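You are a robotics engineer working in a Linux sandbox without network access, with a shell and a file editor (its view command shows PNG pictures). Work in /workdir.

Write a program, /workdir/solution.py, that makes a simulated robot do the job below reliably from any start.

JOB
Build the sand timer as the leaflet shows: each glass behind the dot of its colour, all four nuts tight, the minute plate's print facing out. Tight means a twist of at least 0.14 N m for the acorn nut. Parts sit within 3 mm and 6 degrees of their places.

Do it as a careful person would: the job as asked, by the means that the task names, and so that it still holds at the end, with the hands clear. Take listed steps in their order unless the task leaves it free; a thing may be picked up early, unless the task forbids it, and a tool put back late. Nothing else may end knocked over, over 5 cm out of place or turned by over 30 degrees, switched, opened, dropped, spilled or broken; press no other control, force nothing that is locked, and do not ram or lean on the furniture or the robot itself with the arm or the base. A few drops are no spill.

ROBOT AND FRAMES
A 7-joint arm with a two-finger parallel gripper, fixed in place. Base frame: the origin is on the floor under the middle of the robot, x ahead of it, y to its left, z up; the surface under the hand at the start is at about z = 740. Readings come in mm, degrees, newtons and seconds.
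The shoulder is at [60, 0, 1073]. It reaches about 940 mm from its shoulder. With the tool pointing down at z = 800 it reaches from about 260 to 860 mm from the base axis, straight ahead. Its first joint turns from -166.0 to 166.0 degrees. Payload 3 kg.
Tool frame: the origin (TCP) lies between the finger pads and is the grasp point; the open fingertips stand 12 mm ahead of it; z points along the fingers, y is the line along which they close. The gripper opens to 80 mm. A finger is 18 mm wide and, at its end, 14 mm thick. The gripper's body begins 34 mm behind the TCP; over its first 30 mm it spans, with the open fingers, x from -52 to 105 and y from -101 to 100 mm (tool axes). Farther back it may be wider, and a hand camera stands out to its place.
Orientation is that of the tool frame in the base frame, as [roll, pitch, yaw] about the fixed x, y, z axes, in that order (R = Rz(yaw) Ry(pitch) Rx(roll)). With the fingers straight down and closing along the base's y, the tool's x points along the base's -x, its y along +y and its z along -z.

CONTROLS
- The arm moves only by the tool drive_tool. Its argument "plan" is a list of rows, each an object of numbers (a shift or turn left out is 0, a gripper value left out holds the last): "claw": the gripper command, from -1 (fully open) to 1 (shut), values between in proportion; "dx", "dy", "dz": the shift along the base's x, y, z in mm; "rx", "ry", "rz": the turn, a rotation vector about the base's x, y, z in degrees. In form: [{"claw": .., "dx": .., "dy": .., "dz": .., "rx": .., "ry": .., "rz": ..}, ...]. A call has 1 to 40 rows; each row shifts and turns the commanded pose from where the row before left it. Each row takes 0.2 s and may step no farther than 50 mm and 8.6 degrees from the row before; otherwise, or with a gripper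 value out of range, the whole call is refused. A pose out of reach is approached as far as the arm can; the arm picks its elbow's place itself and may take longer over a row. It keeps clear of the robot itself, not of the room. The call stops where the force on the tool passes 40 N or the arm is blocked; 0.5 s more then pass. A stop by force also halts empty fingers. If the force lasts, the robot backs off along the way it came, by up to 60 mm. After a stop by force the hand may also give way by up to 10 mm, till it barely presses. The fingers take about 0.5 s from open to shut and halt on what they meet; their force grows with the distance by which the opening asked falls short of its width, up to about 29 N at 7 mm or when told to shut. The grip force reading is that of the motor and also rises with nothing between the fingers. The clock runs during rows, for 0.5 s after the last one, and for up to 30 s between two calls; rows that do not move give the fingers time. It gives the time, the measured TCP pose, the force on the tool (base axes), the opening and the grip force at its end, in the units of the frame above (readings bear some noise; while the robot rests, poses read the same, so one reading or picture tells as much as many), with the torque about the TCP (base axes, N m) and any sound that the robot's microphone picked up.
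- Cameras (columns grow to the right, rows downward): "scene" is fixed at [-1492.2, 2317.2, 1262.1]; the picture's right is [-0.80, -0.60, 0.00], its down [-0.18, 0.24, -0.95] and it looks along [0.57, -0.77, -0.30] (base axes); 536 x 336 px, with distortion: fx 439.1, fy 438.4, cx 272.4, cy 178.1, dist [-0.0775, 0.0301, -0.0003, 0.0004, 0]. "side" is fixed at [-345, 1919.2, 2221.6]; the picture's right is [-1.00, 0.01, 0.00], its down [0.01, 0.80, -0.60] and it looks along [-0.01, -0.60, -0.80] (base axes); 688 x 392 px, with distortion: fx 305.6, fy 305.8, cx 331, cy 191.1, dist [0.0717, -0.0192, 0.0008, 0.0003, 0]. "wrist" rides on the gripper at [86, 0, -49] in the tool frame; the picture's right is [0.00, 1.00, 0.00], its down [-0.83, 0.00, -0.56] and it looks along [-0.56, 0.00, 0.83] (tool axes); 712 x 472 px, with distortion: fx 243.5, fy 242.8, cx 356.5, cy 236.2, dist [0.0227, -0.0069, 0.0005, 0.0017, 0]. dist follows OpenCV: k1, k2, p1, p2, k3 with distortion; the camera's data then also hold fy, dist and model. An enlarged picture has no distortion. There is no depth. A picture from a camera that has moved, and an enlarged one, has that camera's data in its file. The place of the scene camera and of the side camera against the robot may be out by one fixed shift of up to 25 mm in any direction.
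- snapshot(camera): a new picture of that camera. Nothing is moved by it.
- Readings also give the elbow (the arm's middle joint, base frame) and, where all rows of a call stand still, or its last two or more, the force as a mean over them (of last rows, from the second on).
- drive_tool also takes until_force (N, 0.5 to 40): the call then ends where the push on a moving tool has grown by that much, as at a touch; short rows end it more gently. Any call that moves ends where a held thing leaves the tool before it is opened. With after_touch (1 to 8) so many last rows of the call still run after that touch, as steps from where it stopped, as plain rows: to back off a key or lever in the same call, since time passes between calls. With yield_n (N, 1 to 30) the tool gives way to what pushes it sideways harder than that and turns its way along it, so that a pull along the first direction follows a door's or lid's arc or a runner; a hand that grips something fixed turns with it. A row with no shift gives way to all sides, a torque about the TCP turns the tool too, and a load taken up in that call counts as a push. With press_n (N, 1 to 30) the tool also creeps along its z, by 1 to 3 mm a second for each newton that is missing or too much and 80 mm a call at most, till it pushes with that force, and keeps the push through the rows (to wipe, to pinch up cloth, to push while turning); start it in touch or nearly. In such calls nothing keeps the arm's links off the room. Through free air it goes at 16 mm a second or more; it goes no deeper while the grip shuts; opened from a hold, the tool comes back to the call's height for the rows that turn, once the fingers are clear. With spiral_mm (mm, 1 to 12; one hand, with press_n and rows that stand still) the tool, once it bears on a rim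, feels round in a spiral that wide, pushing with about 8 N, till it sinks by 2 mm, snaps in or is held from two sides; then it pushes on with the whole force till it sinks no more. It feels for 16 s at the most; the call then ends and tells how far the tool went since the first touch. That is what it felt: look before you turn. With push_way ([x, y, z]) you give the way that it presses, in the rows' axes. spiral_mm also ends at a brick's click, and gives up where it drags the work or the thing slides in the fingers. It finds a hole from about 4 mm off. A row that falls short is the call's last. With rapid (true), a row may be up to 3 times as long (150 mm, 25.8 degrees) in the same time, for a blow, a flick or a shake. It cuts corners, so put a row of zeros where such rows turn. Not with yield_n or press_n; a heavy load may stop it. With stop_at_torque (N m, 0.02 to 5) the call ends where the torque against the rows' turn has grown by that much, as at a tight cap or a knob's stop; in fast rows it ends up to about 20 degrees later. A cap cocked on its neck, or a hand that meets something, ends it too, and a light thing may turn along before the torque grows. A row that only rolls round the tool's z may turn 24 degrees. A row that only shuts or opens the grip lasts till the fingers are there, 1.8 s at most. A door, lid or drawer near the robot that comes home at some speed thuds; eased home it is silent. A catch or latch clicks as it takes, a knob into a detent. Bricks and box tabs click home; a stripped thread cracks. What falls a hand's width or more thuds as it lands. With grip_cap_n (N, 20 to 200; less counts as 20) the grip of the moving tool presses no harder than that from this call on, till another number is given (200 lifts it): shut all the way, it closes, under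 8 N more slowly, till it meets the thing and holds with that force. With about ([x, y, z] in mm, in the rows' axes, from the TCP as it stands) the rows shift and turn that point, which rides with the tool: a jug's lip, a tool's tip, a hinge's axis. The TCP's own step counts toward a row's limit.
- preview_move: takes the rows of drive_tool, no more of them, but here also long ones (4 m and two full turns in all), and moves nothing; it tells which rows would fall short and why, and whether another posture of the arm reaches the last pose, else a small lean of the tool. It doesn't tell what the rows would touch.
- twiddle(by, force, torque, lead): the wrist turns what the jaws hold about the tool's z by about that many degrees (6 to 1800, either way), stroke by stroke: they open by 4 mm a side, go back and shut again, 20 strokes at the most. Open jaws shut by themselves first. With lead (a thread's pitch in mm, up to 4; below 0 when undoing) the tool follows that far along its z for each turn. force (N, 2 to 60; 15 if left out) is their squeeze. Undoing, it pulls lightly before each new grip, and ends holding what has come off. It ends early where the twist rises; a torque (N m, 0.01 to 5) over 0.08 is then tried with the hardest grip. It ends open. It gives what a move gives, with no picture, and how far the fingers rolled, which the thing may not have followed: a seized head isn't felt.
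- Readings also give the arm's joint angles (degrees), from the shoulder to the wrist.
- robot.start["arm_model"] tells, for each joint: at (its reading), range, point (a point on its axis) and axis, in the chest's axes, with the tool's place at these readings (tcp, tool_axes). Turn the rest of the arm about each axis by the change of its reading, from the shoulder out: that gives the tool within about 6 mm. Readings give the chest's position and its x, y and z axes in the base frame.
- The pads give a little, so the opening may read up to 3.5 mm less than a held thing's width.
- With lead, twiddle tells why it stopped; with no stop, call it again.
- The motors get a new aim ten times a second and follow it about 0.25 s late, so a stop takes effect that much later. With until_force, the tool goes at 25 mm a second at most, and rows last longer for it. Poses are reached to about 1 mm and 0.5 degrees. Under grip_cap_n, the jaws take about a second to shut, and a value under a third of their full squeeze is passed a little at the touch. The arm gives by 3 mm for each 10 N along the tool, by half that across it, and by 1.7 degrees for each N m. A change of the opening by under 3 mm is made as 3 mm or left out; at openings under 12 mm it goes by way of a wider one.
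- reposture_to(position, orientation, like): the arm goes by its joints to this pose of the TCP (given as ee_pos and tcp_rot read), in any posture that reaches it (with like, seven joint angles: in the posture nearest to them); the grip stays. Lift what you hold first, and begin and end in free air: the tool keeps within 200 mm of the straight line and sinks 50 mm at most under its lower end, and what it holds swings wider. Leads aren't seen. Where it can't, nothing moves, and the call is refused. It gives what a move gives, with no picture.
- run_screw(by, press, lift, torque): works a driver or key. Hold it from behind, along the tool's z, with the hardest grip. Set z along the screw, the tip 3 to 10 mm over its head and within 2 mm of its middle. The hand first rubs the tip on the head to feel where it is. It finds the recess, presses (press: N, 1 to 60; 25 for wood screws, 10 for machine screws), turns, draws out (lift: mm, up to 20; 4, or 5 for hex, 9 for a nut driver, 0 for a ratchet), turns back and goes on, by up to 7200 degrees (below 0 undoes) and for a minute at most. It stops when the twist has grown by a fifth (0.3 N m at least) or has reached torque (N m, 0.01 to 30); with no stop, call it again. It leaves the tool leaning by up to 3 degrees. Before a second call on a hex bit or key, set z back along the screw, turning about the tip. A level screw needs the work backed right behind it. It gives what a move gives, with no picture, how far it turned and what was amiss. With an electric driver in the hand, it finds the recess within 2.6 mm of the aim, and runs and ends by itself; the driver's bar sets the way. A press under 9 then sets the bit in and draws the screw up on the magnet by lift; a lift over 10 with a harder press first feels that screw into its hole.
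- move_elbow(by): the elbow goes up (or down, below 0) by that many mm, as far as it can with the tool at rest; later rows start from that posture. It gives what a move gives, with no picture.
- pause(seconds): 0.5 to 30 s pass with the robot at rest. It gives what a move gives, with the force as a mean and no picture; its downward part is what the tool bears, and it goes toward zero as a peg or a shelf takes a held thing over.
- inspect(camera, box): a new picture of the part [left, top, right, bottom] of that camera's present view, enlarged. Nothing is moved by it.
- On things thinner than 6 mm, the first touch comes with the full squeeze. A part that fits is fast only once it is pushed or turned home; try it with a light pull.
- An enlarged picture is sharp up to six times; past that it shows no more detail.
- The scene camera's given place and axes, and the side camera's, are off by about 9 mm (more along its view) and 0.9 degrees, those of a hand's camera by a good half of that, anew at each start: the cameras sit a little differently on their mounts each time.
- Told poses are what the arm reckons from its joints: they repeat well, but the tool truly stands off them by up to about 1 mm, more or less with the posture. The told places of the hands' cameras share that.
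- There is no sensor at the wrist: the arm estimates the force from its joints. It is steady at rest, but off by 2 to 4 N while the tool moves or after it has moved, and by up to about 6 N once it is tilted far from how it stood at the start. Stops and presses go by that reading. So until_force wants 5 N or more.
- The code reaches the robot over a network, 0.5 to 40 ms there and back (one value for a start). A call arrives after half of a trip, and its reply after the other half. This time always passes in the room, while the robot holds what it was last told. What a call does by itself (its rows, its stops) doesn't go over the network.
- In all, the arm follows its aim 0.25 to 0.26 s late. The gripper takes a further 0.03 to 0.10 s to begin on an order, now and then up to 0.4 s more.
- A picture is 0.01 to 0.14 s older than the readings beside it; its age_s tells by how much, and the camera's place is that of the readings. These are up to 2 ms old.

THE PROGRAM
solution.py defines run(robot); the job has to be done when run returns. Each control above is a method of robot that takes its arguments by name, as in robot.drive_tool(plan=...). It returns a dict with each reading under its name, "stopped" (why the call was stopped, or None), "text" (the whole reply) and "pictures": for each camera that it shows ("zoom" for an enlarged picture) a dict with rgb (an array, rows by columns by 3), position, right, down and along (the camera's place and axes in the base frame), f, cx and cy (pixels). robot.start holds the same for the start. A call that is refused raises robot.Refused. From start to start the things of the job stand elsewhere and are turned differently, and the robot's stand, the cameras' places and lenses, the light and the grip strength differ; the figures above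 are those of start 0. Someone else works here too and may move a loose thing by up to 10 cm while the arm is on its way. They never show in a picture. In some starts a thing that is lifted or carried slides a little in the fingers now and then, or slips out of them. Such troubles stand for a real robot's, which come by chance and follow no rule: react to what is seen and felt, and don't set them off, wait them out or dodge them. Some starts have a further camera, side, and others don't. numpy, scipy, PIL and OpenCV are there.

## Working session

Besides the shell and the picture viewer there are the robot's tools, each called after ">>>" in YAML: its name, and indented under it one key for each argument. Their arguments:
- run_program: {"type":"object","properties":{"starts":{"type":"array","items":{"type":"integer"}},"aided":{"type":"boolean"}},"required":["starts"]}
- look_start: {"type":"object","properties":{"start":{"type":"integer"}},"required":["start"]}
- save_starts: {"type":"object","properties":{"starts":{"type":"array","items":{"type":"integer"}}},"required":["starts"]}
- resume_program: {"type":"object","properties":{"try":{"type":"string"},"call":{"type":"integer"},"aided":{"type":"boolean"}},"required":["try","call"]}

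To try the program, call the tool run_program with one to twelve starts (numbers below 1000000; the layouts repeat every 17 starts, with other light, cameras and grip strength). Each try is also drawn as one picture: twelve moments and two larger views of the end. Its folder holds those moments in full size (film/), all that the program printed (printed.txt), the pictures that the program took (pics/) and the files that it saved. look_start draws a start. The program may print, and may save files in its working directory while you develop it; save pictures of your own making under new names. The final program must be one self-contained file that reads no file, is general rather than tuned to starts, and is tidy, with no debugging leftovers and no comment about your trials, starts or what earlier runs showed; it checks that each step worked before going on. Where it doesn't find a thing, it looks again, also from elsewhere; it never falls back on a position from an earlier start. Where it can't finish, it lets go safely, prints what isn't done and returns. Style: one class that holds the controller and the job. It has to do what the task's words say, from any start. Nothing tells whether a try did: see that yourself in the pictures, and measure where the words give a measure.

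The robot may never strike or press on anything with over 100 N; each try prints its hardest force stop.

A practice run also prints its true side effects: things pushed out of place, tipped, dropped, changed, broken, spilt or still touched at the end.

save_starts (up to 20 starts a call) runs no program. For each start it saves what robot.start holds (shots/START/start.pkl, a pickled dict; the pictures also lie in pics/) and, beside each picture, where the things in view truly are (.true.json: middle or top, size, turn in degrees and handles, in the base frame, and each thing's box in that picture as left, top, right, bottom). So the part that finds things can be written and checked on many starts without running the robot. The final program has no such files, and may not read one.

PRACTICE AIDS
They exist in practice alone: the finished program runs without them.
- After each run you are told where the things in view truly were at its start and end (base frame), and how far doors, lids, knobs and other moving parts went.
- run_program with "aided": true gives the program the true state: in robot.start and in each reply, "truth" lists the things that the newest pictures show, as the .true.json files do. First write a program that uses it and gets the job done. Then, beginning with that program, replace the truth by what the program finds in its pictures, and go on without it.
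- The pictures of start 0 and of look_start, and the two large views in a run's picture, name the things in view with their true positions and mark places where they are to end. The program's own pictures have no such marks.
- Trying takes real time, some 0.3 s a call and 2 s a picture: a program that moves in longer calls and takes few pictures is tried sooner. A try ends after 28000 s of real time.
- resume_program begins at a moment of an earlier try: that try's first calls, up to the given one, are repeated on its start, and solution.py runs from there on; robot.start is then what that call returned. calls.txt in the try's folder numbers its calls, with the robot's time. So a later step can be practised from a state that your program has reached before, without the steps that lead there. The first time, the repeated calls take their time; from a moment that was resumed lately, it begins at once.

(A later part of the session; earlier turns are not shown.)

```bash
cd /workdir; cat src/i_job.py
```

```text
# ---------------------------------------------------------------- the job

TABLE = 740.0
NUT_TORQUE, NUT_PITCH, NUT_START = 0.2, 1.0, 5.3
# The leaflet's steps: the kind of part, its colour, its foot's place on the base, and how far it slides in.
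STEPS = ([("seat", "wood", (x, 0, 14), 8) for x in POCKETS]
         + [("glass", None, (x, 0, 19.5), 14.5) for x in POCKETS]
         + [("cap", "steel", (x, 0, 102.5), 12) for x in POCKETS]
         + [("spindle", "wood", (x, y, DECK), ROD_TIP - DECK) for x, y in RODS]
         + [("top", "walnut", (0, 0, TOP_SEAT), ROD_TIP - TOP_SEAT)]
         + [("nut", "yellow", (x, y, TOP_SEAT + 11.7), 1.5) for x, y in RODS]
         + [("plate", "ivory", (0, SLOT_Y, DECK - SLOT_DEPTH), SLOT_DEPTH + 1)])
# The plate goes in leaning, so that the edge of one face leads into the slot.
PLATE_LEAN = shift(z=4) @ turn(x=5) @ shift(z=-4)
TRIAL_OFFSETS = (0, 0), (0, 0), (1.2, 0), (-1.2, 0), (0, 1.2), (0, -1.2), (1, 1), (-1, -1), (1, -1), (-1, 1)
TILES = [(x, y, x + 360, y + 240) for x in (0, 352) for y in (0, 232)]


def camera_pose(picture):
    pose = shift(*picture["position"])
    pose[:3, :3] = Rotation.from_matrix(np.c_[picture["right"], picture["down"], picture["along"]]).as_matrix()
    return pose


def rows_between(start, goal, step):
    change = difference(start, goal)
    count = int(np.ceil(max(np.linalg.norm(change[:3]) / step, np.linalg.norm(change[3:]) / 8, 1e-6)))
    return [dict(zip(("dx", "dy", "dz", "rx", "ry", "rz"), (change / count).tolist()))] * count


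class TimerBuilder:
    """Controls the arm and its camera, keeps track of the table, and works through the leaflet.

    A step that goes wrong raises RuntimeError; the hand then backs out and the job goes on from what is known.
    """

    def __init__(self, robot):
        self.robot, self.arm = robot, read_arm(robot.start)
        self.read(robot.start)
        self.aim, self.exit_height = self.tool, None
        picture = robot.start["pictures"]["wrist"]
        self.focal, self.centre = picture["f"], np.array([picture["cx"], picture["cy"]])
        self.size, self.tint = np.array(picture["rgb"].shape[1::-1]), table_tint(picture["rgb"])
        self.mount, self.correction = inverse(self.tool) @ camera_pose(picture), np.eye(4)
        self.table, self.bearing = TABLE, None
        self.base = self.leaflet = self.held = self.walls = self.area = self.fixtures = None
        self.surveyed, self.loose, self.pegs = False, [], []
        self.steps = [SimpleNamespace(kind=kind, colour=colour, pose=shift(*place), entry=entry,
                                      placed=False, tight=False, done=False) for kind, colour, place, entry in STEPS]

    # -------- moving

    def read(self, reading):
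        self.reading, self.gap = reading, reading["finger_gap"]
        self.tool = shift(*reading["ee_pos"])
        self.tool[:3, :3] = Rotation.from_euler("xyz", reading["tcp_rot"], degrees=True).as_matrix()

    def command(self, control, goal, **arguments):
        """Runs a control that is to end at a goal, and tells whether it got there."""
        self.read(control(**arguments))
        self.aim = self.tool if self.reading["stopped"] or goal is None else goal
        if self.held and self.gap < 1:
            kind, self.held, self.surveyed = self.held.kind, None, False
            raise RuntimeError(f"the {kind} has slipped out of the fingers")
        return not self.reading["stopped"]

    def drive(self, rows, goal, **options):
        for first in range(0, len(rows), 40):
            if not self.command(self.robot.drive_tool, goal, plan=rows[first:first + 40], **options):
                return False
        return True

    def move(self, *goals, step=45, gap=None):
        """Goes through free air to each goal in turn, in straight lines."""
        rows = [] if gap is None else [{"claw": 1 - gap / 40}]
        for start, goal in zip((self.aim,) + goals, goals):
            rows += rows_between(start, goal, step) + [{"dx": 0}]
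        if not self.drive(rows, goals[-1]):
            raise RuntimeError(f"a move was stopped: {self.reading['stopped']}")

    def feel(self, goal, step=1.5, force=6):
        """Goes toward a goal till the tool touches something, and tells whether it did."""
        return not self.drive(rows_between(self.aim, goal, step), goal, until_force=force)

    def grip(self, gap):
        self.drive([{"claw": 1 - gap / 40}], self.aim)

    def fly(self, goal, splits=2):
        """Swings the arm from one high pose to another."""
        joints = postures(self.arm, [goal])[0][0]
        turns = Rotation.from_matrix(goal[:3, :3]).as_euler("xyz", degrees=True)
        try:
            if not self.command(self.robot.reposture_to, goal, position=goal[:3, 3].tolist(),
                                orientation=turns.tolist(), like=joints.tolist()):
                raise RuntimeError(f"a swing was stopped: {self.reading['stopped']}")
        except self.robot.Refused:
            if not splits:
                raise
            halfway = forward(self.arm, (joints[None] + self.reading["joint angles"]) / 2)[0][0]
            self.fly(gate_of(self.arm, self.table, halfway), splits - 1)
            self.fly(goal, splits - 1)

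    def enter(self, way, gap=None):
        """Goes by a way's gate to the pose straight over its end."""
        self.leave()
        self.fly(way.gate)
        self.exit_height = way.lifted[2, 3]
        self.move(way.lifted, gap=gap)

    def carry(self, way, goal):
        """Brings the held part to a pose over a way's end: low and straight, or by the gates where that is blocked."""
        path = None
        if self.exit_height is not None:
            path = low_path(self.arm, self.scene(), np.array(self.reading["joint angles"]), self.aim, goal,
                            self.gap, load_of(self.held.kind, self.held.hold))
        if path:
            self.move(path[0])
            self.exit_height = max(self.exit_height, way.lifted[2, 3])
            if not self.drive([row for pair in zip(path, path[1:]) for row in rows_between(*pair, 40)], goal):
                raise RuntimeError(f"a move was stopped: {self.reading['stopped']}")
            self.exit_height = way.lifted[2, 3]
        else:
            self.enter(way)
            self.move(goal)

    def leave(self):
        """Backs straight up out of the work, and on to its gate."""
        if self.exit_height is not None:
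            lifted = shift(z=max(0, self.exit_height - self.aim[2, 3])) @ self.aim
            self.move(lifted, gate_of(self.arm, self.table, lifted))
            self.exit_height = None

    # -------- looking

    def view(self, boxes):
        pictures = [self.robot.inspect(camera="wrist", box=[int(v) for v in box])["pictures"]["zoom"] for box in boxes]
        rgb, focal, centre = stitch(pictures)
        view = SimpleNamespace(rgb=np.nan_to_num(rgb).round().astype(np.uint8), hidden=np.isnan(rgb[..., 0]), focal=focal,
                               centre=centre, pose=camera_pose(pictures[0]) @ self.correction, table=self.tint)
        hide_hand(view, self.tool, self.gap, 6 if self.base is None else 1)
        return view

    def look(self, points, margin):
        """An enlarged view of some points and what lies within a margin of them."""
        camera = SimpleNamespace(pose=self.tool @ self.mount @ self.correction, focal=self.focal, centre=self.centre)
        pixels = np.clip(project(camera, points[:, None] + margin * np.r_[np.eye(3), -np.eye(3)])[0].reshape(-1, 2), 0, self.size)
        half = np.clip((np.ptp(pixels, axis=0) / self.size).max(), 1 / 6, 1) * self.size / 2
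        middle = np.clip((pixels.min(0) + pixels.max(0)) / 2, half, self.size - half)
        return self.view([(*middle - half, *middle + half)])

    def hide_held(self, view):
        if self.held:
            hide(view, [apply(self.tool @ self.held.hold, solid) for solid in SOLIDS[self.held.kind]])
        return view

    def tour(self, stations, look):
        """What look gives at each of some high tool poses that is in reach."""
        self.leave()
        views = []
        for station, reached in zip(stations, postures(self.arm, stations)[1]):
            if reached:
                self.fly(station)
                self.move(station)
                views.append(look())
        return views

    def panorama(self, near, far):
        """Views of the table from stations at some angles to its middle, near the robot and far from it."""
        stations = ([turn(z=self.bearing + a) @ shift(420, 0, self.table + 310) @ pointing(180) for a in near]
                    + [turn(z=self.bearing + a) @ shift(660, 0, self.table + 260) @ pointing(0, 30) for a in far])
        return self.tour(stations, lambda: self.view(TILES))

    def face_table(self):
        """Finds the heading in which the table lies."""
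        views = [self.view([(0, 0, *self.size)])]
        for _ in range(2):
            places = cell_points(np.argwhere(seen_through(views, self.table))[:, ::-1])
            places = places[np.linalg.norm(places, axis=1) < 560]
            self.bearing = heading(unit(places).mean(0) if len(places) else self.tool[:2, 3])
            views += self.panorama([0], [])

    def calibrate_on_base(self, views):
        """Finds the base, and by it how the camera truly sits on the hand; the views are set right to suit."""
        base, colours = find_base(views, self.table)
        if base is None:
            raise RuntimeError("the base was not found")
        stations = [shift(*base[:2, 3], self.table + z) @ pointing(heading(base[:3, 3]) + yaw, tilt) @ shift(x=back)
                    for yaw, tilt, z, back in ((0, 25, 260, 0), (75, 10, 200, 20), (180, 0, 250, 70), (250, 15, 210, 10))]
        close = self.tour(stations, lambda: self.look(apply(base, BASE_CLOUD[BASE_CLOUD[:, 2] == DECK]), 8))
        correction, base, misfit = calibrate(close + crop(views, base[:3, 3] + [0, 0, 50], 135, 6), base)
        if misfit > 2:
            raise RuntimeError("the views of the base do not agree")
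        self.correction, self.base, self.table = correction, base, base[2, 3]
        for view in views:
            view.pose = view.pose @ correction
        for step, colour in zip([step for step in self.steps if step.kind == "glass"], colours):
            step.colour = colour

    def survey(self):
        """Looks over the whole table for the parts still wanted, and again from elsewhere if some are missing."""
        self.grip(0)
        if self.bearing is None:
            self.face_table()
        play = np.random.uniform(-6, 6) if self.area is not None else 0
        views = self.panorama(np.array([-30, 0, 30]) + play, np.array([27, 0, -24]) + play)
        if self.base is None:
            self.calibrate_on_base(views)
        else:
            self.find_base_again(views)
        if not self.take_stock(views):
            self.take_stock(views + self.panorama([-15, 15], [40, 13, -12]))
        self.surveyed = True

    def take_stock(self, views):
        """Maps the table from some views, and tells whether all parts were found."""
        bare = seen_through(views, self.table + 3)
        outline = find_table(bare)
        self.walls, self.area = find_walls(outline), morph(cells_within(outline), cv2.MORPH_ERODE, 15)
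        leaflet = find_leaflet(views, self.table, self.area & ~bare)
        self.leaflet = self.leaflet if leaflet is None else leaflet
        if self.leaflet is not None:
            self.area &= ~cells_within(apply(self.leaflet, corners((-215, 215), (-3, 300), (0,))))
        area = self.area & ~cells_within(apply(self.base, BASE_CLOUD))
        wanted = [(step.kind, step.colour) for step in self.steps if not step.placed]
        self.loose = find_parts(views, self.table, area, wanted)
        self.pegs += [apply(part.pose, PEG_CLOUD) for part in self.loose
                      if part.kind == "spindle" and is_upright(part) and part.pose[2, 3] > self.table + 4]
        self.fixtures = find_fixtures(area & ~bare, self.loose, self.table)
        return len(self.loose) == len(wanted) and self.leaflet is not None

    def fit_base(self, views, guess, reach):
        """The base's pose within reach of a guess, and its match."""
        edges, guess = timer_edges([step for step in self.steps if step.placed]), shift(z=self.table - guess[2, 3]) @ guess
        guesses = [search(views, edges, guess @ turn(z=a), grid_shifts(reach, 1.5), 1.5) for a in (0, -2, 2, -4, 4)]
        pose = max(guesses, key=lambda entry: entry[1])[0]
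        pose = refine(views, edges, pose, np.eye(6)[[0, 1, 2, 5]], (2, 1.5, 1, 0.6, 0.4, 0.4))
        return pose, match(views, edges, pose, 0.5)

    def find_base_again(self, views):
        for guess in (self.base, None):
            guess = find_base(views, self.table)[0] if guess is None else guess
            if guess is not None:
                pose, score = self.fit_base(crop(views, guess[:3, 3], 135), guess, 12)
                if score > 0.55:
                    self.base = pose
                    return
        raise RuntimeError("the base was not found again")

    def sight_base(self, reach):
        """Sets the base's pose right from where the hand is."""
        shapes = [BASE_CLOUD[BASE_CLOUD[:, 2] == DECK]] + [apply(step.pose, CLOUDS["top"]) for step in self.steps
                                                           if step.placed and step.kind == "top"]
        view = self.hide_held(self.look(apply(self.base, np.vstack(shapes)), reach))
        pose, score = self.fit_base([view], self.base, reach)
        if score < 0.5:
            self.surveyed = False
            raise RuntimeError("the base is not where it was")
        self.base = pose

    def sight_rod(self, step):
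        """Sets the base's place right by the end of the rod that a nut is to go on."""
        rod = self.base @ shift(*step.pose[:2, 3])
        views = [self.hide_held(self.look(apply(rod, [[0, 0, ROD_TIP]]), 12))]
        pose = refine(views, tip_edges, search(views, tip_edges, rod, grid_shifts(1.2, 0.2), 0.2)[0], LEVEL[:2], (0.3, 0.2))
        if match(views, tip_edges, pose, 0.2) > 0.6:
            self.base = pose @ inverse(rod) @ self.base

    def sight(self, part, reach):
        """Sets a loose part's pose right from where the hand is, and tells whether it is turned as was thought."""
        found = relocate(self.look(apply(part.pose, CLOUDS[part.kind]), reach + 8), part, reach, self.table)
        if found.score < 0.5:
            self.surveyed = False
            raise RuntimeError(f"the {part.kind} is not where it was")
        turned = np.linalg.norm(difference(part.pose, found.pose)[3:])
        part.pose = found.pose
        return turned < 15

    def sight_held(self):
        """Sets right how the held part sits in the fingers."""
        part = self.held
        view = self.look(apply(self.tool @ part.hold, CLOUDS[part.kind]), 10)
        part.hold = inverse(self.tool) @ locate_held(view, part.kind, self.tool, part.hold)
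< truncated lines 285-382 >
...an_next(others):
            needed = list(others)
            for part in reversed(others):
                fewer = [other for other in needed if other is not part]
                needed = fewer if self.plan_next(fewer) else needed
            return next(filter(None, map(self.plan_moving, needed)), None)
        return None

    def plan_shifting(self):
        """The least shift of the timer over the table that makes good room for the next step."""
        start, scene, best = self.base, self.scene(timer=False), (-np.inf, None)
        body = [corners((-105, 105), (-70, 46), (0, 160))]
        least = min(10, room(scene, start[None], body)[0] - 1)
        for distance in (30, 48, 70, 100, 140):
            if best[0] > -16 - 0.1 * distance:
                break
            for a in range(0, 360, 30):
                goal = shift(*apply(turn(z=a), [distance, 0, 0])) @ start
                if room(scene, np.array(between(start, goal, 12)), body).min() > least:
                    self.base = goal
                    plan = self.carrying_way(start) and self.plan_next()
                    self.base = start
                    if plan and plan.merit - 0.1 * distance > best[0]:
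                        best = plan.merit - 0.1 * distance, goal
        return best[1]

    def carrying_way(self, other):
        """The way to a grip on the top's waist that the arm can keep while the timer shifts to another pose."""
        grips = np.array([pose for group in grasps(SimpleNamespace(kind="top", pose=shift(z=TOP_SEAT)))[:3] for pose in group])
        grips = grips[postures(self.arm, other @ grips)[1]]
        return route(self.arm, self.scene(), self.base @ grips, opening("top"), FINGER[0])

    # -------- handling

    def take(self, way):
        """Picks a loose part up, looking at it twice on the way down."""
        part = way.part
        grasp = inverse(part.pose) @ way.pose
        if part.kind == "top":
            # Once held, the top hides the base.
            self.visit_top(self.carrying_way(self.base))
        self.enter(way, way.gap)
        if not self.sight(part, 12):
            return
        self.move(shift(z=22) @ part.pose @ grasp)
        if not self.sight(part, 4):
            return
        self.move(shift(z=14) @ part.pose @ grasp, step=10)
        if self.feel(part.pose @ grasp, 3, 7) and self.tool[2, 3] > (part.pose @ grasp)[2, 3] + 2.5:
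            self.surveyed = False
            raise RuntimeError(f"the hand met something over the {part.kind}")
        self.grip(0)
        if not 0.5 * WIDTHS[part.kind] < self.gap < (WIDTHS[part.kind] + 1.5 if is_upright(part) else way.gap - 8):
            self.grip(way.gap)
            self.surveyed = False
            raise RuntimeError(f"the fingers missed the {part.kind}")
        way.pose = self.aim
        part.hold, part.way, self.held = hold_of(part, self.tool), way, part
        self.loose = [other for other in self.loose if other is not part]
        self.move(shift(z=45 if part.kind == "spindle" else 20) @ self.aim, step=12)

    def release(self):
        part, self.held = self.held, None
        self.grip(max(WIDTHS[part.kind] + 10, self.gap + 8))
        self.move(shift(z=30) @ self.aim, step=15)

    def set_down(self):
        """Leaves the held part on a free spot, upright if the hold allows, or else where it was taken from."""
        part, scene = self.held, self.scene()
        self.sight_held()
        rests = standing_rests(self.arm, scene, part.kind) + lying_rests(self.arm, scene, part.kind)
        ways = (route_to(self.arm, scene, part.kind, part.hold, poses) for poses in rests)
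        way = next(filter(None, ways), part.way)
        self.carry(way, shift(z=25) @ way.pose)
        if not self.feel(shift(z=5) @ way.pose, 4):
            self.feel(shift(z=-4) @ way.pose)
        if self.tool[2, 3] > way.pose[2, 3] + 9 and way is not part.way:
            self.fixtures = np.vstack([self.fixtures, apply(self.tool @ part.hold, CLOUDS[part.kind])])
            raise RuntimeError(f"the {part.kind} met something over its spot")
        part.pose = come_to_rest(part.kind, self.tool @ part.hold)
        self.release()
        self.loose.append(part)
        self.surveyed &= way is not part.way

    def install(self, way):
        """Brings the held part into its place, and lets go only once it has gone in."""
        part = self.held
        goal = inverse(self.base) @ way.pose @ part.hold
        step = min(self.steps_for(part), key=lambda step: np.linalg.norm(step.pose[:3, 3] - goal[:3, 3]))
        self.carry(way, way.lifted)
        if part.kind != "top":
            self.sight_base(12)
        self.sight_held()
        for x, y in TRIAL_OFFSETS:
            self.move(shift(z=step.entry + 10) @ self.placing(goal))
            if part.kind == "nut":
                self.sight_rod(step)
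            elif part.kind != "top":
                self.sight_base(3)
            self.sight_held()
            target = self.placing(goal @ shift(x, y))
            if (self.lower_plate if part.kind == "plate" else self.lower)(step, target):
                break
            self.move(shift(z=target[2, 3] + step.entry + 10 - self.aim[2, 3]) @ self.aim, step=10)
        else:
            self.surveyed = False
            raise RuntimeError(f"the {part.kind} does not go in")
        step.placed, step.way = True, way
        if part.kind == "nut":
            self.held = None
            self.screw(step)
        else:
            self.release()
        if part.kind != "plate":
            self.confirm(step)

    def placing(self, goal):
        """The tool's pose that puts the held part at a pose on the base, provided that the hand has room there."""
        target = self.base @ goal @ inverse(self.held.hold)
        if not np.isfinite(comfort(self.arm, self.scene(), [target], self.gap)[0]) or not self.goals(self.held, self.held.hold):
            raise RuntimeError(f"the {self.held.kind} can no longer go in this way")
        return target

    def hover(self, target, height, lead):
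        """Brings a point of the held part truly over where it is to be with the tool at a target, and returns the aim."""
        self.move(shift(z=height + 1) @ target, step=4)
        lag = (apply(self.aim @ self.held.hold, lead) - apply(self.tool @ self.held.hold, lead))[:2]
        self.move(shift(*lag, height) @ target)
        return shift(*lag) @ target

    def lower(self, step, target):
        """Lowers the held part by touch, and tells whether it has come to rest as deep as it should."""
        target = self.hover(target, step.entry + 3, [0, 0, 0])
        if step.kind == "spindle" and not self.feel(shift(z=step.entry - 8) @ target):
            self.feel(shift(z=8) @ target, 5, 8)
        height = np.inf
        while target[2, 3] + 2.5 < self.tool[2, 3] < height - 1.5:
            height = self.tool[2, 3]
            self.feel(shift(z=-5) @ target)
        # A spindle that binds far down its rod slides the rest of the way once it is let go.
        return -2.5 < self.tool[2, 3] - target[2, 3] < (60 if step.kind == "spindle" else 2.5)

    def lower_plate(self, step, target):
        """Draws the plate's leading corner across the slot as it sinks, and tells whether it has gone in."""
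        part = self.held
        target = self.hover(target, step.entry + 3, [-65 * held_end(part.hold), 0, 0])
        sweep = (2, 2), (2, -1), (-2, -3), (0, -4)
        self.move(*(shift(*side * self.base[:2, 1], step.entry + z) @ target for side, z in sweep), step=0.7)
        self.feel(shift(z=-10) @ target)
        pads, pose = apply(self.tool, [0, 0, PAD]), self.tool @ part.hold
        if self.tool[2, 3] < target[2, 3] - 3.4:
            # Beside the slot, the deck has swung it level in the fingers.
            pitch = np.degrees(np.arcsin(pose[2, 0]))
            part.hold = inverse(self.tool) @ shift(*pads) @ turn(*pitch * pose[:3, 1]) @ shift(*-pads) @ pose
        if not -3.4 < self.tool[2, 3] - target[2, 3] < 2.5:
            return False
        self.move(self.aim @ part.hold @ inverse(PLATE_LEAN) @ inverse(part.hold), step=1)
        return True

    def screw(self, step):
        """Turns the nut between the fingers down till the twist has twice risen to what is asked."""
        stops = 0
        for by in (360, 1800, 1080, 720, 720):
            self.command(self.robot.twiddle, None, by=by, force=15, torque=NUT_TORQUE, lead=NUT_PITCH)
            reason = self.reading["stopped"] or ""
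            stops = stops + 1 if "torque asked" in reason or "too hard" in reason else 0
            offset = self.sight_fitted(step) if self.gap > WIDTHS["nut"] else None
            if stops == 2 or offset is None:
                break
            self.base = shift(*offset[:2]) @ self.base
            self.move(self.nut_grip(step, offset[2]), step=3)
        step.tight = stops == 2
        self.grip(opening("nut"))
        self.move(shift(z=35) @ self.aim, step=15)

    def nut_grip(self, step, rise):
        """The tool's pose, turned as it is, round a nut that stands so high over its place."""
        return shift(*apply(self.base @ step.pose, [0, 0, max(rise, 0)])) @ pinch(TIPS["nut"], heading(self.aim[:3, 0]), 0)

    def confirm(self, step):
        """Counts a step as done if its part is seen in place and tight, and as yet to begin if the part is not there."""
        self.sight_base(12)
        offset = self.sight_fitted(step)
        step.placed = offset is not None and np.linalg.norm(offset[:2 if step.kind == "nut" else 3]) < 3
        if not step.placed:
            self.surveyed = False
            raise RuntimeError(f"the {step.kind} is not seen in its place")
        step.rise = offset[2]
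        step.done = step.kind != "nut" or step.tight and step.rise < 1.5

    def finish(self, step):
        """Goes back to a part that is on the base, to check it and bring it fully home."""
        if step.kind == "plate":
            self.push_plate(step)
            return
        self.enter(step.way, opening(step.kind))
        self.confirm(step)
        if not step.done:
            grip = self.nut_grip(step, step.rise)
            self.move(shift(z=20) @ grip)
            self.feel(grip, 3, 7)
            self.screw(step)
            self.confirm(step)

    def push_plate(self, step):
        """Unless the plate is seen home and upright, slides it along the slot with a finger and draws it upright."""
        seen = self.sight_plate()
        if seen.score < 0.5:
            step.placed = self.surveyed = False
            raise RuntimeError("the plate is not seen in its slot")
        step.done = seen.end == 0 and abs(seen.sway) < 1.5
        if step.done:
            return
        ways = {end: self.push_way(end, seen.out) for end in ([seen.end] if seen.end else [-1, 1])}
        end = max(ways, key=lambda end: ways[end].merit if ways[end] else -np.inf)
        way = ways[end]
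        if not way:
            raise RuntimeError("there is no room to push the plate home")
        self.enter(way, 80)
        self.move(shift(z=30) @ way.pose)
        if self.feel(way.pose, 3, 7):
            raise RuntimeError("the hand met something beside the plate")
        self.feel(shift(*-end * (seen.out + 11) * self.base[:2, 0]) @ way.pose, 2, 6)
        if not seen.end:
            self.move(shift(*-seen.sway * self.base[:2, 1]) @ self.aim, step=1)
        self.move(shift(*end * 12 * self.base[:2, 0]) @ self.aim, step=4)

    def visit_top(self, way):
        """Brings the open hand over the top's place on the timer, and sights the base from there."""
        if not way:
            raise RuntimeError("there is no room over the timer")
        self.enter(way, opening("top"))
        self.sight_base(12)

    def shift_timer(self, goal):
        """Takes the timer by its top's waist and moves it, barely lifted, to another pose on the table."""
        way = self.carrying_way(goal)
        grasp = inverse(self.base) @ way.pose
        self.visit_top(way)
        self.move(shift(z=16) @ self.base @ grasp)
        self.feel(self.base @ grasp, 3, 7)
        self.grip(0)
        try:
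            if abs(self.gap - WIDTHS["top"]) > 3:
                raise RuntimeError("the fingers missed the timer's top")
            self.move(shift(z=5) @ self.aim, shift(z=5) @ goal @ grasp, goal @ grasp, step=6)
        finally:
            self.base = shift(*(self.tool @ inverse(grasp))[:2, 3] - self.base[:2, 3]) @ self.base
            self.grip(opening("top"))
        self.move(shift(z=45) @ self.aim)
        self.sight_base(12)

    # -------- the job

    def advance(self):
        """Does the one thing that brings the job on from its present state."""
        if not self.held:
            self.leave()
        unfinished = [step for step in self.steps if step.placed and not step.done]
        if self.held:
            goals = self.goals(self.held, self.held.hold) if self.surveyed else []
            way = route_to(self.arm, self.scene(), self.held.kind, self.held.hold, goals)
            if way:
                self.install(way)
            else:
                self.set_down()
        elif not self.surveyed:
            self.survey()
        elif unfinished:
            self.finish(unfinished[0])
        elif not self.wanted():
            self.surveyed = False
            raise RuntimeError(f"no {self.due()[0].kind} was found")
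        else:
            plan = self.plan_next() or self.plan_clearing()
            goal = self.plan_shifting() if not plan and self.due()[0].kind in ("nut", "plate") else None
            if plan:
                self.take(plan)
            elif goal is not None:
                self.shift_timer(goal)
            else:
                self.surveyed = False
                raise RuntimeError(f"there is no way to fit a {self.due()[0].kind}")

    def withdraw(self):
        """Sets down whatever is still held, and takes the hand clear."""
        self.leave()
        if self.held:
            self.set_down()
            self.leave()

    def attempt(self, action):
        """Does something, and tells whether it went without trouble."""
        try:
            action()
        except (RuntimeError, self.robot.Refused) as trouble:
            print(f"Trouble: {trouble}")
            return False
        return True

    def run(self):
        moves = troubles = 0
        while self.due() and moves < 24 and troubles < 7:
            done = sum(step.done for step in self.steps)
            troubles += not self.attempt(self.advance)
            moves += 1
            if sum(step.done for step in self.steps) > done:
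                moves = troubles = 0
        for _ in range(3):
            if self.attempt(self.withdraw):
                break
        left = [step.kind for step in self.steps if not step.done]
        print(f"Not done: {', '.join(left)}." if left else "The sand timer is built.")


def run(robot):
    TimerBuilder(robot).run()
```

```bash
cd /workdir; sed -n 283,386p src/i_job.py; cat src/a_head.py src/b_geom.py src/c_shapes.py
```

```text
        view = self.look(apply(self.tool @ part.hold, CLOUDS[part.kind]), 10)
        part.hold = inverse(self.tool) @ locate_held(view, part.kind, self.tool, part.hold)

    def sight_fitted(self, step):
        """How far a part is seen to sit from its place on the base, from where the hand is; None if it isn't there."""
        place = self.base @ step.pose
        shifts = grid_shifts(4, 1, np.eye(3)) + [0, 0, 3] if step.kind == "nut" else np.zeros((1, 3))
        return locate_fitted(self.look(apply(place, CLOUDS[step.kind]), 10), step.kind, place, shifts)

    def sight_plate(self):
        """Looks at the timer's front, to see how the plate sits in its slot."""
        scene = self.scene()
        stations = ([self.base @ shift(0, SLOT_Y - ahead, 175) @ pointing(yaw) for yaw in range(-150, -29, 30)] for ahead in (60, 25, -10))
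        way = next(filter(None, (route(self.arm, scene, poses, 80, FINGER[0]) for poses in stations)), None)
        if not way:
            raise RuntimeError("the timer's front can't be looked at")
        self.enter(way, 80)
        self.sight_base(12)
        return locate_in_slot(self.look(apply(self.base, corners((-125, 125), (SLOT_Y,), (DECK, 60))), 5), self.base)

    # -------- planning

    def scene(self, without=(), timer=True):
        """What the hand has to keep clear of; a plan made with the hand empty keeps some room to spare."""
        clouds = [self.fixtures, *self.pegs] + [apply(part.pose, CLOUDS[part.kind]) for part in self.loose
                                                if all(part is not other for other in without)]
        if self.leaflet is not None:
            clouds.append(apply(self.leaflet, LEAFLET_CLOUD))
        if timer:
            clouds.append(apply(self.base, BASE_CLOUD))
            clouds += [apply(self.base @ step.pose, CLOUDS[step.kind]) for step in self.steps[:-1] if step.placed]
        points = np.vstack(clouds)
        return SimpleNamespace(points=points, tree=KDTree(points), walls=self.walls, table=self.table, area=self.area,
                               spare=0.0 if self.held else 1.5)

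    def due(self):
        """The steps that the leaflet allows next."""
        left = [step for step in self.steps if not step.done]
        return [step for step in left if step.kind == left[0].kind]

    def steps_for(self, part):
        return [step for step in self.due() if (step.kind, step.colour) == (part.kind, part.colour)]

    def goals(self, part, hold):
        """The poses on the base to which a part may be brought next, given how it is held."""
        steps = self.steps_for(part)
        if part.kind == "plate":
            end = held_end(hold)
            poses = [plate_in_slot(end, out) for out in (36, 44, 50) if steps and self.push_way(end, out)]
            return [self.base @ pose @ turn(y=-0.7 * end) @ PLATE_LEAN for pose in poses]
        if hold[2, 2] > -0.85:
            return []
        if part.kind == "nut":
            squared = np.abs(apply(hold, [[0, 0, 0], [0, 0, 28]]) - [[0, 0, 14], [0, 0, -14]]).max() < 2
            return [self.base @ shift(z=NUT_START) @ step.pose @ turn(z=a) for step in steps for a in YAWS if squared]
        return [self.base @ step.pose @ turn(z=a) for step in steps for a in ((0, 180) if part.kind == "top" else YAWS)]

    def push_way(self, end, out):
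        """The way to where a finger can push the plate home from so far out."""
        scene = self.scene()
        homes, starts = (self.base @ push_poses(end, end * x) for x in (SLOT_END - 3, SLOT_END + out + 8))
        merits = comfort(self.arm, scene, homes, 80)
        return route(self.arm, scene, starts[merits > merits.max() - 4], 80, FINGER[0])

    def plan_fitting(self, part, without=()):
        return transfer(self.arm, self.scene([part, *without]), part, grasps(part), opening(part.kind),
                        lambda hold: self.goals(part, hold))

    def plan_moving(self, part, without=()):
        """A way to take a part so that it can be left upright on a free spot, or at least where it is easier to stand up."""
        scene, gap = self.scene([part, *without]), opening(part.kind)
        options = [(grasps(part), gap, poses) for poses in standing_rests(self.arm, scene, part.kind)]
        if not is_upright(part):
            for groups, gap in (grasps(part), gap), (snatches(part), 80 if HEIGHTS[part.kind] > 50 else 50):
                options += [(groups, gap, poses) for poses in lying_rests(self.arm, scene, part.kind)]
        plans = (transfer(self.arm, scene, part, groups, gap, lambda hold: poses) for groups, gap, poses in options)
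        return next(filter(None, plans), None)

    def wanted(self):
        return sorted(filter(self.steps_for, self.loose), key=lambda part: np.linalg.norm(part.pose[:2, 3]))

    def plan_next(self, without=()):
        """A way to take a part that is due: for its place on the base, or else for a spot from where it can go there."""
        plans = [self.plan_fitting(part, without) for part in self.wanted() if is_upright(part)]
        if any(plans):
            return max(filter(None, plans), key=lambda plan: plan.merit)
        for part in self.wanted():
            spots = free_spots(self.arm, self.scene([part, *without]), 45) if part.kind != "plate" else []
            if spots and self.plan_fitting(SimpleNamespace(**{**vars(part), "pose": shift(*spots[0])}), [part, *without]):
                plan = self.plan_moving(part, without)
                if plan:
                    return plan
        return None

    def plan_clearing(self):
        """A way to take a loose part that blocks the next step."""
        places = [self.base[:3, 3]] + [part.pose[:3, 3] for part in self.wanted()]
        others = [part for part in self.loose if part.kind != "plate" and not self.steps_for(part)]
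        others.sort(key=lambda part: np.linalg.norm(places - part.pose[:3, 3], axis=1).min())
        if others and self.plan_next(others):
            needed = list(others)
            for part in reversed(others):
                fewer = [other for other in needed if other is not part]
                needed = fewer if self.plan_next(fewer) else needed
"""Builds the sand timer in the leaflet's order, guided by the wrist camera and by touch.

Lengths are in mm, angles in degrees, and poses are 4 x 4 matrices in the robot's base frame.
"""
from itertools import permutations, product
from types import SimpleNamespace

import cv2
import numpy as np
from scipy.optimize import least_squares
from scipy.spatial import ConvexHull, KDTree
from scipy.spatial.transform import Rotation


# ---------------------------------------------------------------- geometry

def shift(x=0.0, y=0.0, z=0.0):
    pose = np.eye(4)
    pose[:3, 3] = x, y, z
    return pose


def turn(x=0.0, y=0.0, z=0.0):
    """The pose that turns by a rotation vector."""
    pose = np.eye(4)
    pose[:3, :3] = Rotation.from_rotvec([x, y, z], degrees=True).as_matrix()
    return pose


def inverse(pose):
    result = np.eye(4)
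    result[:3, :3] = pose[:3, :3].T
    result[:3, 3] = -pose[:3, :3].T @ pose[:3, 3]
    return result


def apply(pose, points):
    return np.asarray(points, float) @ pose[:3, :3].T + pose[:3, 3]


def nudge(pose, step):
    """Shifts a pose by step[:3] and turns it about its own origin by step[3:], in base axes."""
    result = turn(*step[3:]) @ pose
    result[:3, 3] = pose[:3, 3] + step[:3]
    return result


def difference(start, goal):
    """The step with which nudge leads from start to goal."""
    rotation = Rotation.from_matrix(goal[:3, :3] @ start[:3, :3].T).as_rotvec(degrees=True)
    return np.r_[goal[:3, 3] - start[:3, 3], rotation]


def heading(vector):
    return np.degrees(np.arctan2(vector[1], vector[0]))


def unit(vector):
    return vector / np.maximum(np.linalg.norm(vector, axis=-1, keepdims=True), 1e-9)


def angle_between(a, b):
    return np.degrees(np.arccos(np.clip(unit(np.asarray(a, float)) @ unit(np.asarray(b, float)), -1, 1)))


def corners(xs, ys, zs):
    return np.array(list(product(xs, ys, zs)), float)


def circle_edge(x, y, z, radius, spacing=1.5):
    """Points along a level circle, each with its tangent, as rows of six numbers."""
    a = np.linspace(0, 2 * np.pi, max(12, int(2 * np.pi * radius / spacing)), endpoint=False)
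    return np.c_[x + radius * np.cos(a), y + radius * np.sin(a), z + 0 * a, -np.sin(a), np.cos(a), 0 * a]


def line_edge(a, b, spacing=3.0):
    a, b = np.asarray(a, float), np.asarray(b, float)
    count = max(1, int(np.linalg.norm(b - a) / spacing))
    points = a + np.outer((np.arange(count) + 0.5) / count, b - a)
    return np.c_[points, np.tile(unit(b - a), (count, 1))]


# ---------------------------------------------------------------- the kit

def mirrored(half, length):
    return half + [(r, length - z) for r, z in reversed(half)]


def lathe(profile, rims, rings=(), solid=None):
    """The edges of a turned part, as a function of the eye's place.

    The profile lists (radius, height) from the bottom's middle round to the top's middle. Rims are the indices
    of its sharp corners, rings are further circles, and solid is the part of it that can't be seen through.
    """
    profile = np.array(profile, float)
    raster = np.zeros((1100, 220), np.uint8)
    cv2.fillPoly(raster, [np.round(np.array(solid or profile) * 10 + [0, 20]).astype(np.int32)], 1)
    raster = cv2.erode(raster, np.ones((5, 5), np.uint8))
    slope = unit(np.diff(profile, axis=0))
    normals = np.c_[slope[:, 1], -slope[:, 0]]
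    steps = np.r_[np.arange(0.4, 4, 0.4), np.arange(4, 36, 1.0), np.arange(36, 100, 2.5)]

    def edges(eye):
        rows = [circle_edge(0, 0, z, r) for r, z in rings]
        for i, (r, z) in enumerate(profile[1:-1], 1):
            if r > 0:
                rim = circle_edge(0, 0, z, r, 1.2)
                sight = eye - rim[:, :3]
                facing = np.c_[(sight[:, :2] * rim[:, :2]).sum(1) / r, sight[:, 2]] @ normals[i - 1:i + 1].T > 0
                rows.append(rim[facing.any(1) if i in rims else facing[:, 0] != facing[:, 1]])
        for (r0, z0), (r1, z1), (nr, nz) in zip(profile, profile[1:], normals):
            cosine = (nr * r0 - nz * (eye[2] - z0)) / (nr * np.hypot(*eye[:2]) + 1e-9)
            if nr > 0.1 and abs(cosine) < 1:
                for a in np.radians(heading(eye)) + np.arccos(cosine) * np.array([-1, 1]):
                    c, s = np.cos(a), np.sin(a)
                    rows.append(line_edge([r0 * c, r0 * s, z0], [r1 * c, r1 * s, z1], 1.2))
        rows = np.vstack(rows)
        ray = rows[:, None, :3] + steps[:, None] * unit(eye - rows[:, :3])[:, None]
        column = np.minimum(np.hypot(ray[..., 0], ray[..., 1]) * 10, 219).astype(int)
        return rows[~raster[np.clip(ray[..., 2] * 10 + 20, 0, 1099).astype(int), column].any(1)]

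    return edges


def slab_edges(outline, low, high, eye):
    """The edges that an eye sees of a slab whose outline runs counter-clockwise."""
    rows = []
    near, far = (high, low) if eye[2] > (low + high) / 2 else (low, high)
    for a, b in zip(outline, np.roll(outline, -1, 0)):
        rows.append(line_edge([*a, near], [*b, near]))
        if (b - a)[1] * (eye[0] - a[0]) > (b - a)[0] * (eye[1] - a[1]):
            rows.append(line_edge([*a, far], [*b, far]))
    return np.vstack(rows)


def four_quarters(quarter):
    half = quarter + [(-x, y) for x, y in reversed(quarter)]
    return np.array(half + [(-x, -y) for x, y in half], float)


# The base's frame lies on the table under the middle pocket; x runs along it and -y is its front.
DECK = 22.0
POCKETS = (-46.0, 0.0, 46.0)
RODS = tuple(product((-80.0, 80.0), (-28.0, 28.0)))
TOP_SEAT, ROD_TIP = 118.7, 137.0
DOT_Y, SLOT_Y, SLOT_END, SLOT_DEPTH = -30.0, -57.0, 65.7, 8.0
BASE_OUTLINE = four_quarters([(105, 46), (103.4, 52), (99, 56.4), (93, 58)]) - [0, 12]
TOP_OUTLINE = four_quarters([(94, 37), (92.5, 40.5), (89, 42), (67.5, 42), (64.5, 40.6), (53, 26.5), (50, 25)])
LEAFLET_WIDTH, LEAFLET_LENGTH, LEAFLET_LEAN = 422.0, 300.0, 30.0


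def leaflet_edges(eye):
    left, top_left, right, top_right = apply(shift(z=4.5) @ turn(x=-LEAFLET_LEAN), corners(
        (-LEAFLET_WIDTH / 2, LEAFLET_WIDTH / 2), (0,), (0, LEAFLET_LENGTH)))
    return np.vstack([line_edge(left, right, 6), line_edge(left, top_left, 6), line_edge(right, top_right, 6)])


def base_edges(eye):
    """What shows of the base at every stage of the build: its rim, the dots and the slot."""
    rows = [line_edge([*a, DECK], [*b, DECK]) for a, b in zip(BASE_OUTLINE, np.roll(BASE_OUTLINE, -1, 0))]
    rows += [circle_edge(x, DOT_Y, DECK, 7.5) for x in POCKETS]
    for side in (-1, 1):
        rows.append(line_edge([-64, SLOT_Y + 2 * side, DECK], [64, SLOT_Y + 2 * side, DECK]))
        rows.append(line_edge([side * SLOT_END, SLOT_Y - 1, DECK], [side * SLOT_END, SLOT_Y + 1, DECK], 0.6))
    return np.vstack(rows)


def bare_base_edges(eye):
    rows = [base_edges(eye)] + [circle_edge(x, 0, DECK, 15.6, 2) for x in POCKETS]
    for x, y in RODS:
        across = 2.9 * unit(np.cross(eye - [x, y, 0], [0, 0, 1]))
        rows += [line_edge([x, y, DECK + 3] + side * across, [x, y, ROD_TIP - 12] + side * across, 5) for side in (-1, 1)]
    return np.vstack(rows)


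def top_edges(eye):
    face = 12.0 if eye[2] > 6 else 0.0
    holes = [circle_edge(x, 0, face, 9.0) for x in POCKETS] + [circle_edge(x, y, face, 3.8, 1.0) for x, y in RODS]
    return np.vstack([slab_edges(TOP_OUTLINE, 0, 12, eye)] + holes)


def tip_edges(eye):
    """The end of a rod, in a frame on the table under it: the thread's flanks and the narrower flat on top."""
    across = 2.95 * unit(np.cross(eye, [0, 0, 1]))
    flanks = [line_edge([0, 0, ROD_TIP - 5] + side * across, [0, 0, ROD_TIP - 2] + side * across, 0.4) for side in (-1, 1)]
    flat = circle_edge(0, 0, ROD_TIP, 2, 0.2)
    return np.vstack([flat[flat[:, :2] @ eye[:2] < 0]] + flanks)


def unblocked(rows, eye, steps):
    """The edge points that the boxes round some steps' parts don't hide from an eye."""
    shapes = [apply(step.pose, np.vstack(SOLIDS[step.kind])) for step in steps]
    boxes = np.reshape([(shape.min(0), shape.max(0)) for shape in shapes], (-1, 2, 1, 3))
    shares = (boxes - rows[:, :3]) / (eye - rows[:, :3] + 1e-9)
    enter, leave = shares.min(1).max(-1), shares.max(1).min(-1)
    return rows[~((enter < leave) & (leave > 0)).any(0)]


def timer_edges(steps):
    """The edges that show of the base with the parts of some steps on it, as a function of the eye's place."""
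    def edges(eye):
        rows = [unblocked(base_edges(eye), eye, steps)]
        if any(step.kind == "top" for step in steps):
            top = top_edges(eye - [0, 0, TOP_SEAT]) + [0, 0, TOP_SEAT, 0, 0, 0]
            rows.append(unblocked(top, eye, [step for step in steps if step.kind == "nut"]))
        return np.vstack(rows)

    return edges


def plate_edges(eye):
    """The plate's frame lies on the middle of its lower edge, with the print toward -y."""
    face = np.copysign(1.5, eye[1])
    rows = [line_edge([-65, y, 32], [65, y, 32]) for y in (-1.5, 1.5)]
    for x in (-65, 65):
        rows += [line_edge([x, face, 9], [x, face, 32], 1), line_edge([x, -1.5, 32], [x, 1.5, 32], 1)]
    return np.vstack(rows)


GLASS_HALF = [(0, 0), (9, 0), (10, 1), (10, 15), (15, 20), (17.1, 25), (17.1, 30), (14.3, 37.5), (8.3, 43.5), (6.8, 47.4)]
PROFILES = {
    "seat": [(0, 0), (13.5, 0), (15.08, 1.5), (15.08, 20), (12.1, 20), (10.6, 18.5), (10.6, 5), (0, 5)],
    "glass": mirrored(GLASS_HALF, 95),
    "cap": [(0, 12), (10.6, 12), (10.6, 1.5), (12.1, 0), (13.58, 0), (13.58, 14.2), (12.8, 15), (8.05, 15), (8.05, 24.5), (5.5, 27), (0, 27)],
    "spindle": mirrored([(0, 20), (3.6, 20), (3.6, 1.5), (5, 0), (9.08, 0), (9.08, 12), (6.6, 15), (8.6, 19), (6.6, 23), (9.08, 38)], 96),
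    "nut": [(0, 10), (3, 10), (3, 0.6), (3.6, 0), (10.3, 0), (11.1, 0.8), (11.1, 14), (5, 16.5), (6.4, 21), (5, 25.8), (0, 28.4)],
}
EDGES = {
    "seat": lathe(PROFILES["seat"], rims=(3, 4, 5)),
    "glass": lathe(PROFILES["glass"], rims=(5, 6, 8, 11), rings=((17.1, 65), (17.1, 70)),
                   solid=GLASS_HALF[:7] + [(0.5, 36), (0.5, 43.5), (8.3, 43.5), (6.8, 47.5), (8.3, 51.5), (0, 51.5)]),
    "cap": lathe(PROFILES["cap"], rims=(2, 4, 5, 8, 9)),
    "spindle": lathe(PROFILES["spindle"], rims=(2, 4, 15, 17)),
    "nut": lathe(PROFILES["nut"], rims=(2, 4, 6)),
    "top": top_edges,
    "plate": plate_edges,
}
HEIGHTS = {kind: max(z for _, z in profile) for kind, profile in PROFILES.items()} | {"top": 12, "plate": 32}
RADII = {kind: max(r for r, _ in profile) for kind, profile in PROFILES.items()}
SOLIDS = {kind: [np.vstack([circle_edge(0, 0, z, max(r, 0.1), 4)[:, :3] for r, z in pair]) for pair in zip(profile, profile[1:])]
          for kind, profile in PROFILES.items()}
SOLIDS["top"] = [corners((-94, -56), (-42, 42), (0, 12)), corners((-56, 56), (-25, 25), (0, 12)), corners((56, 94), (-42, 42), (0, 12))]
SOLIDS["plate"] = [corners((-65, 65), (-1.5, 1.5), (0, 32))]
```

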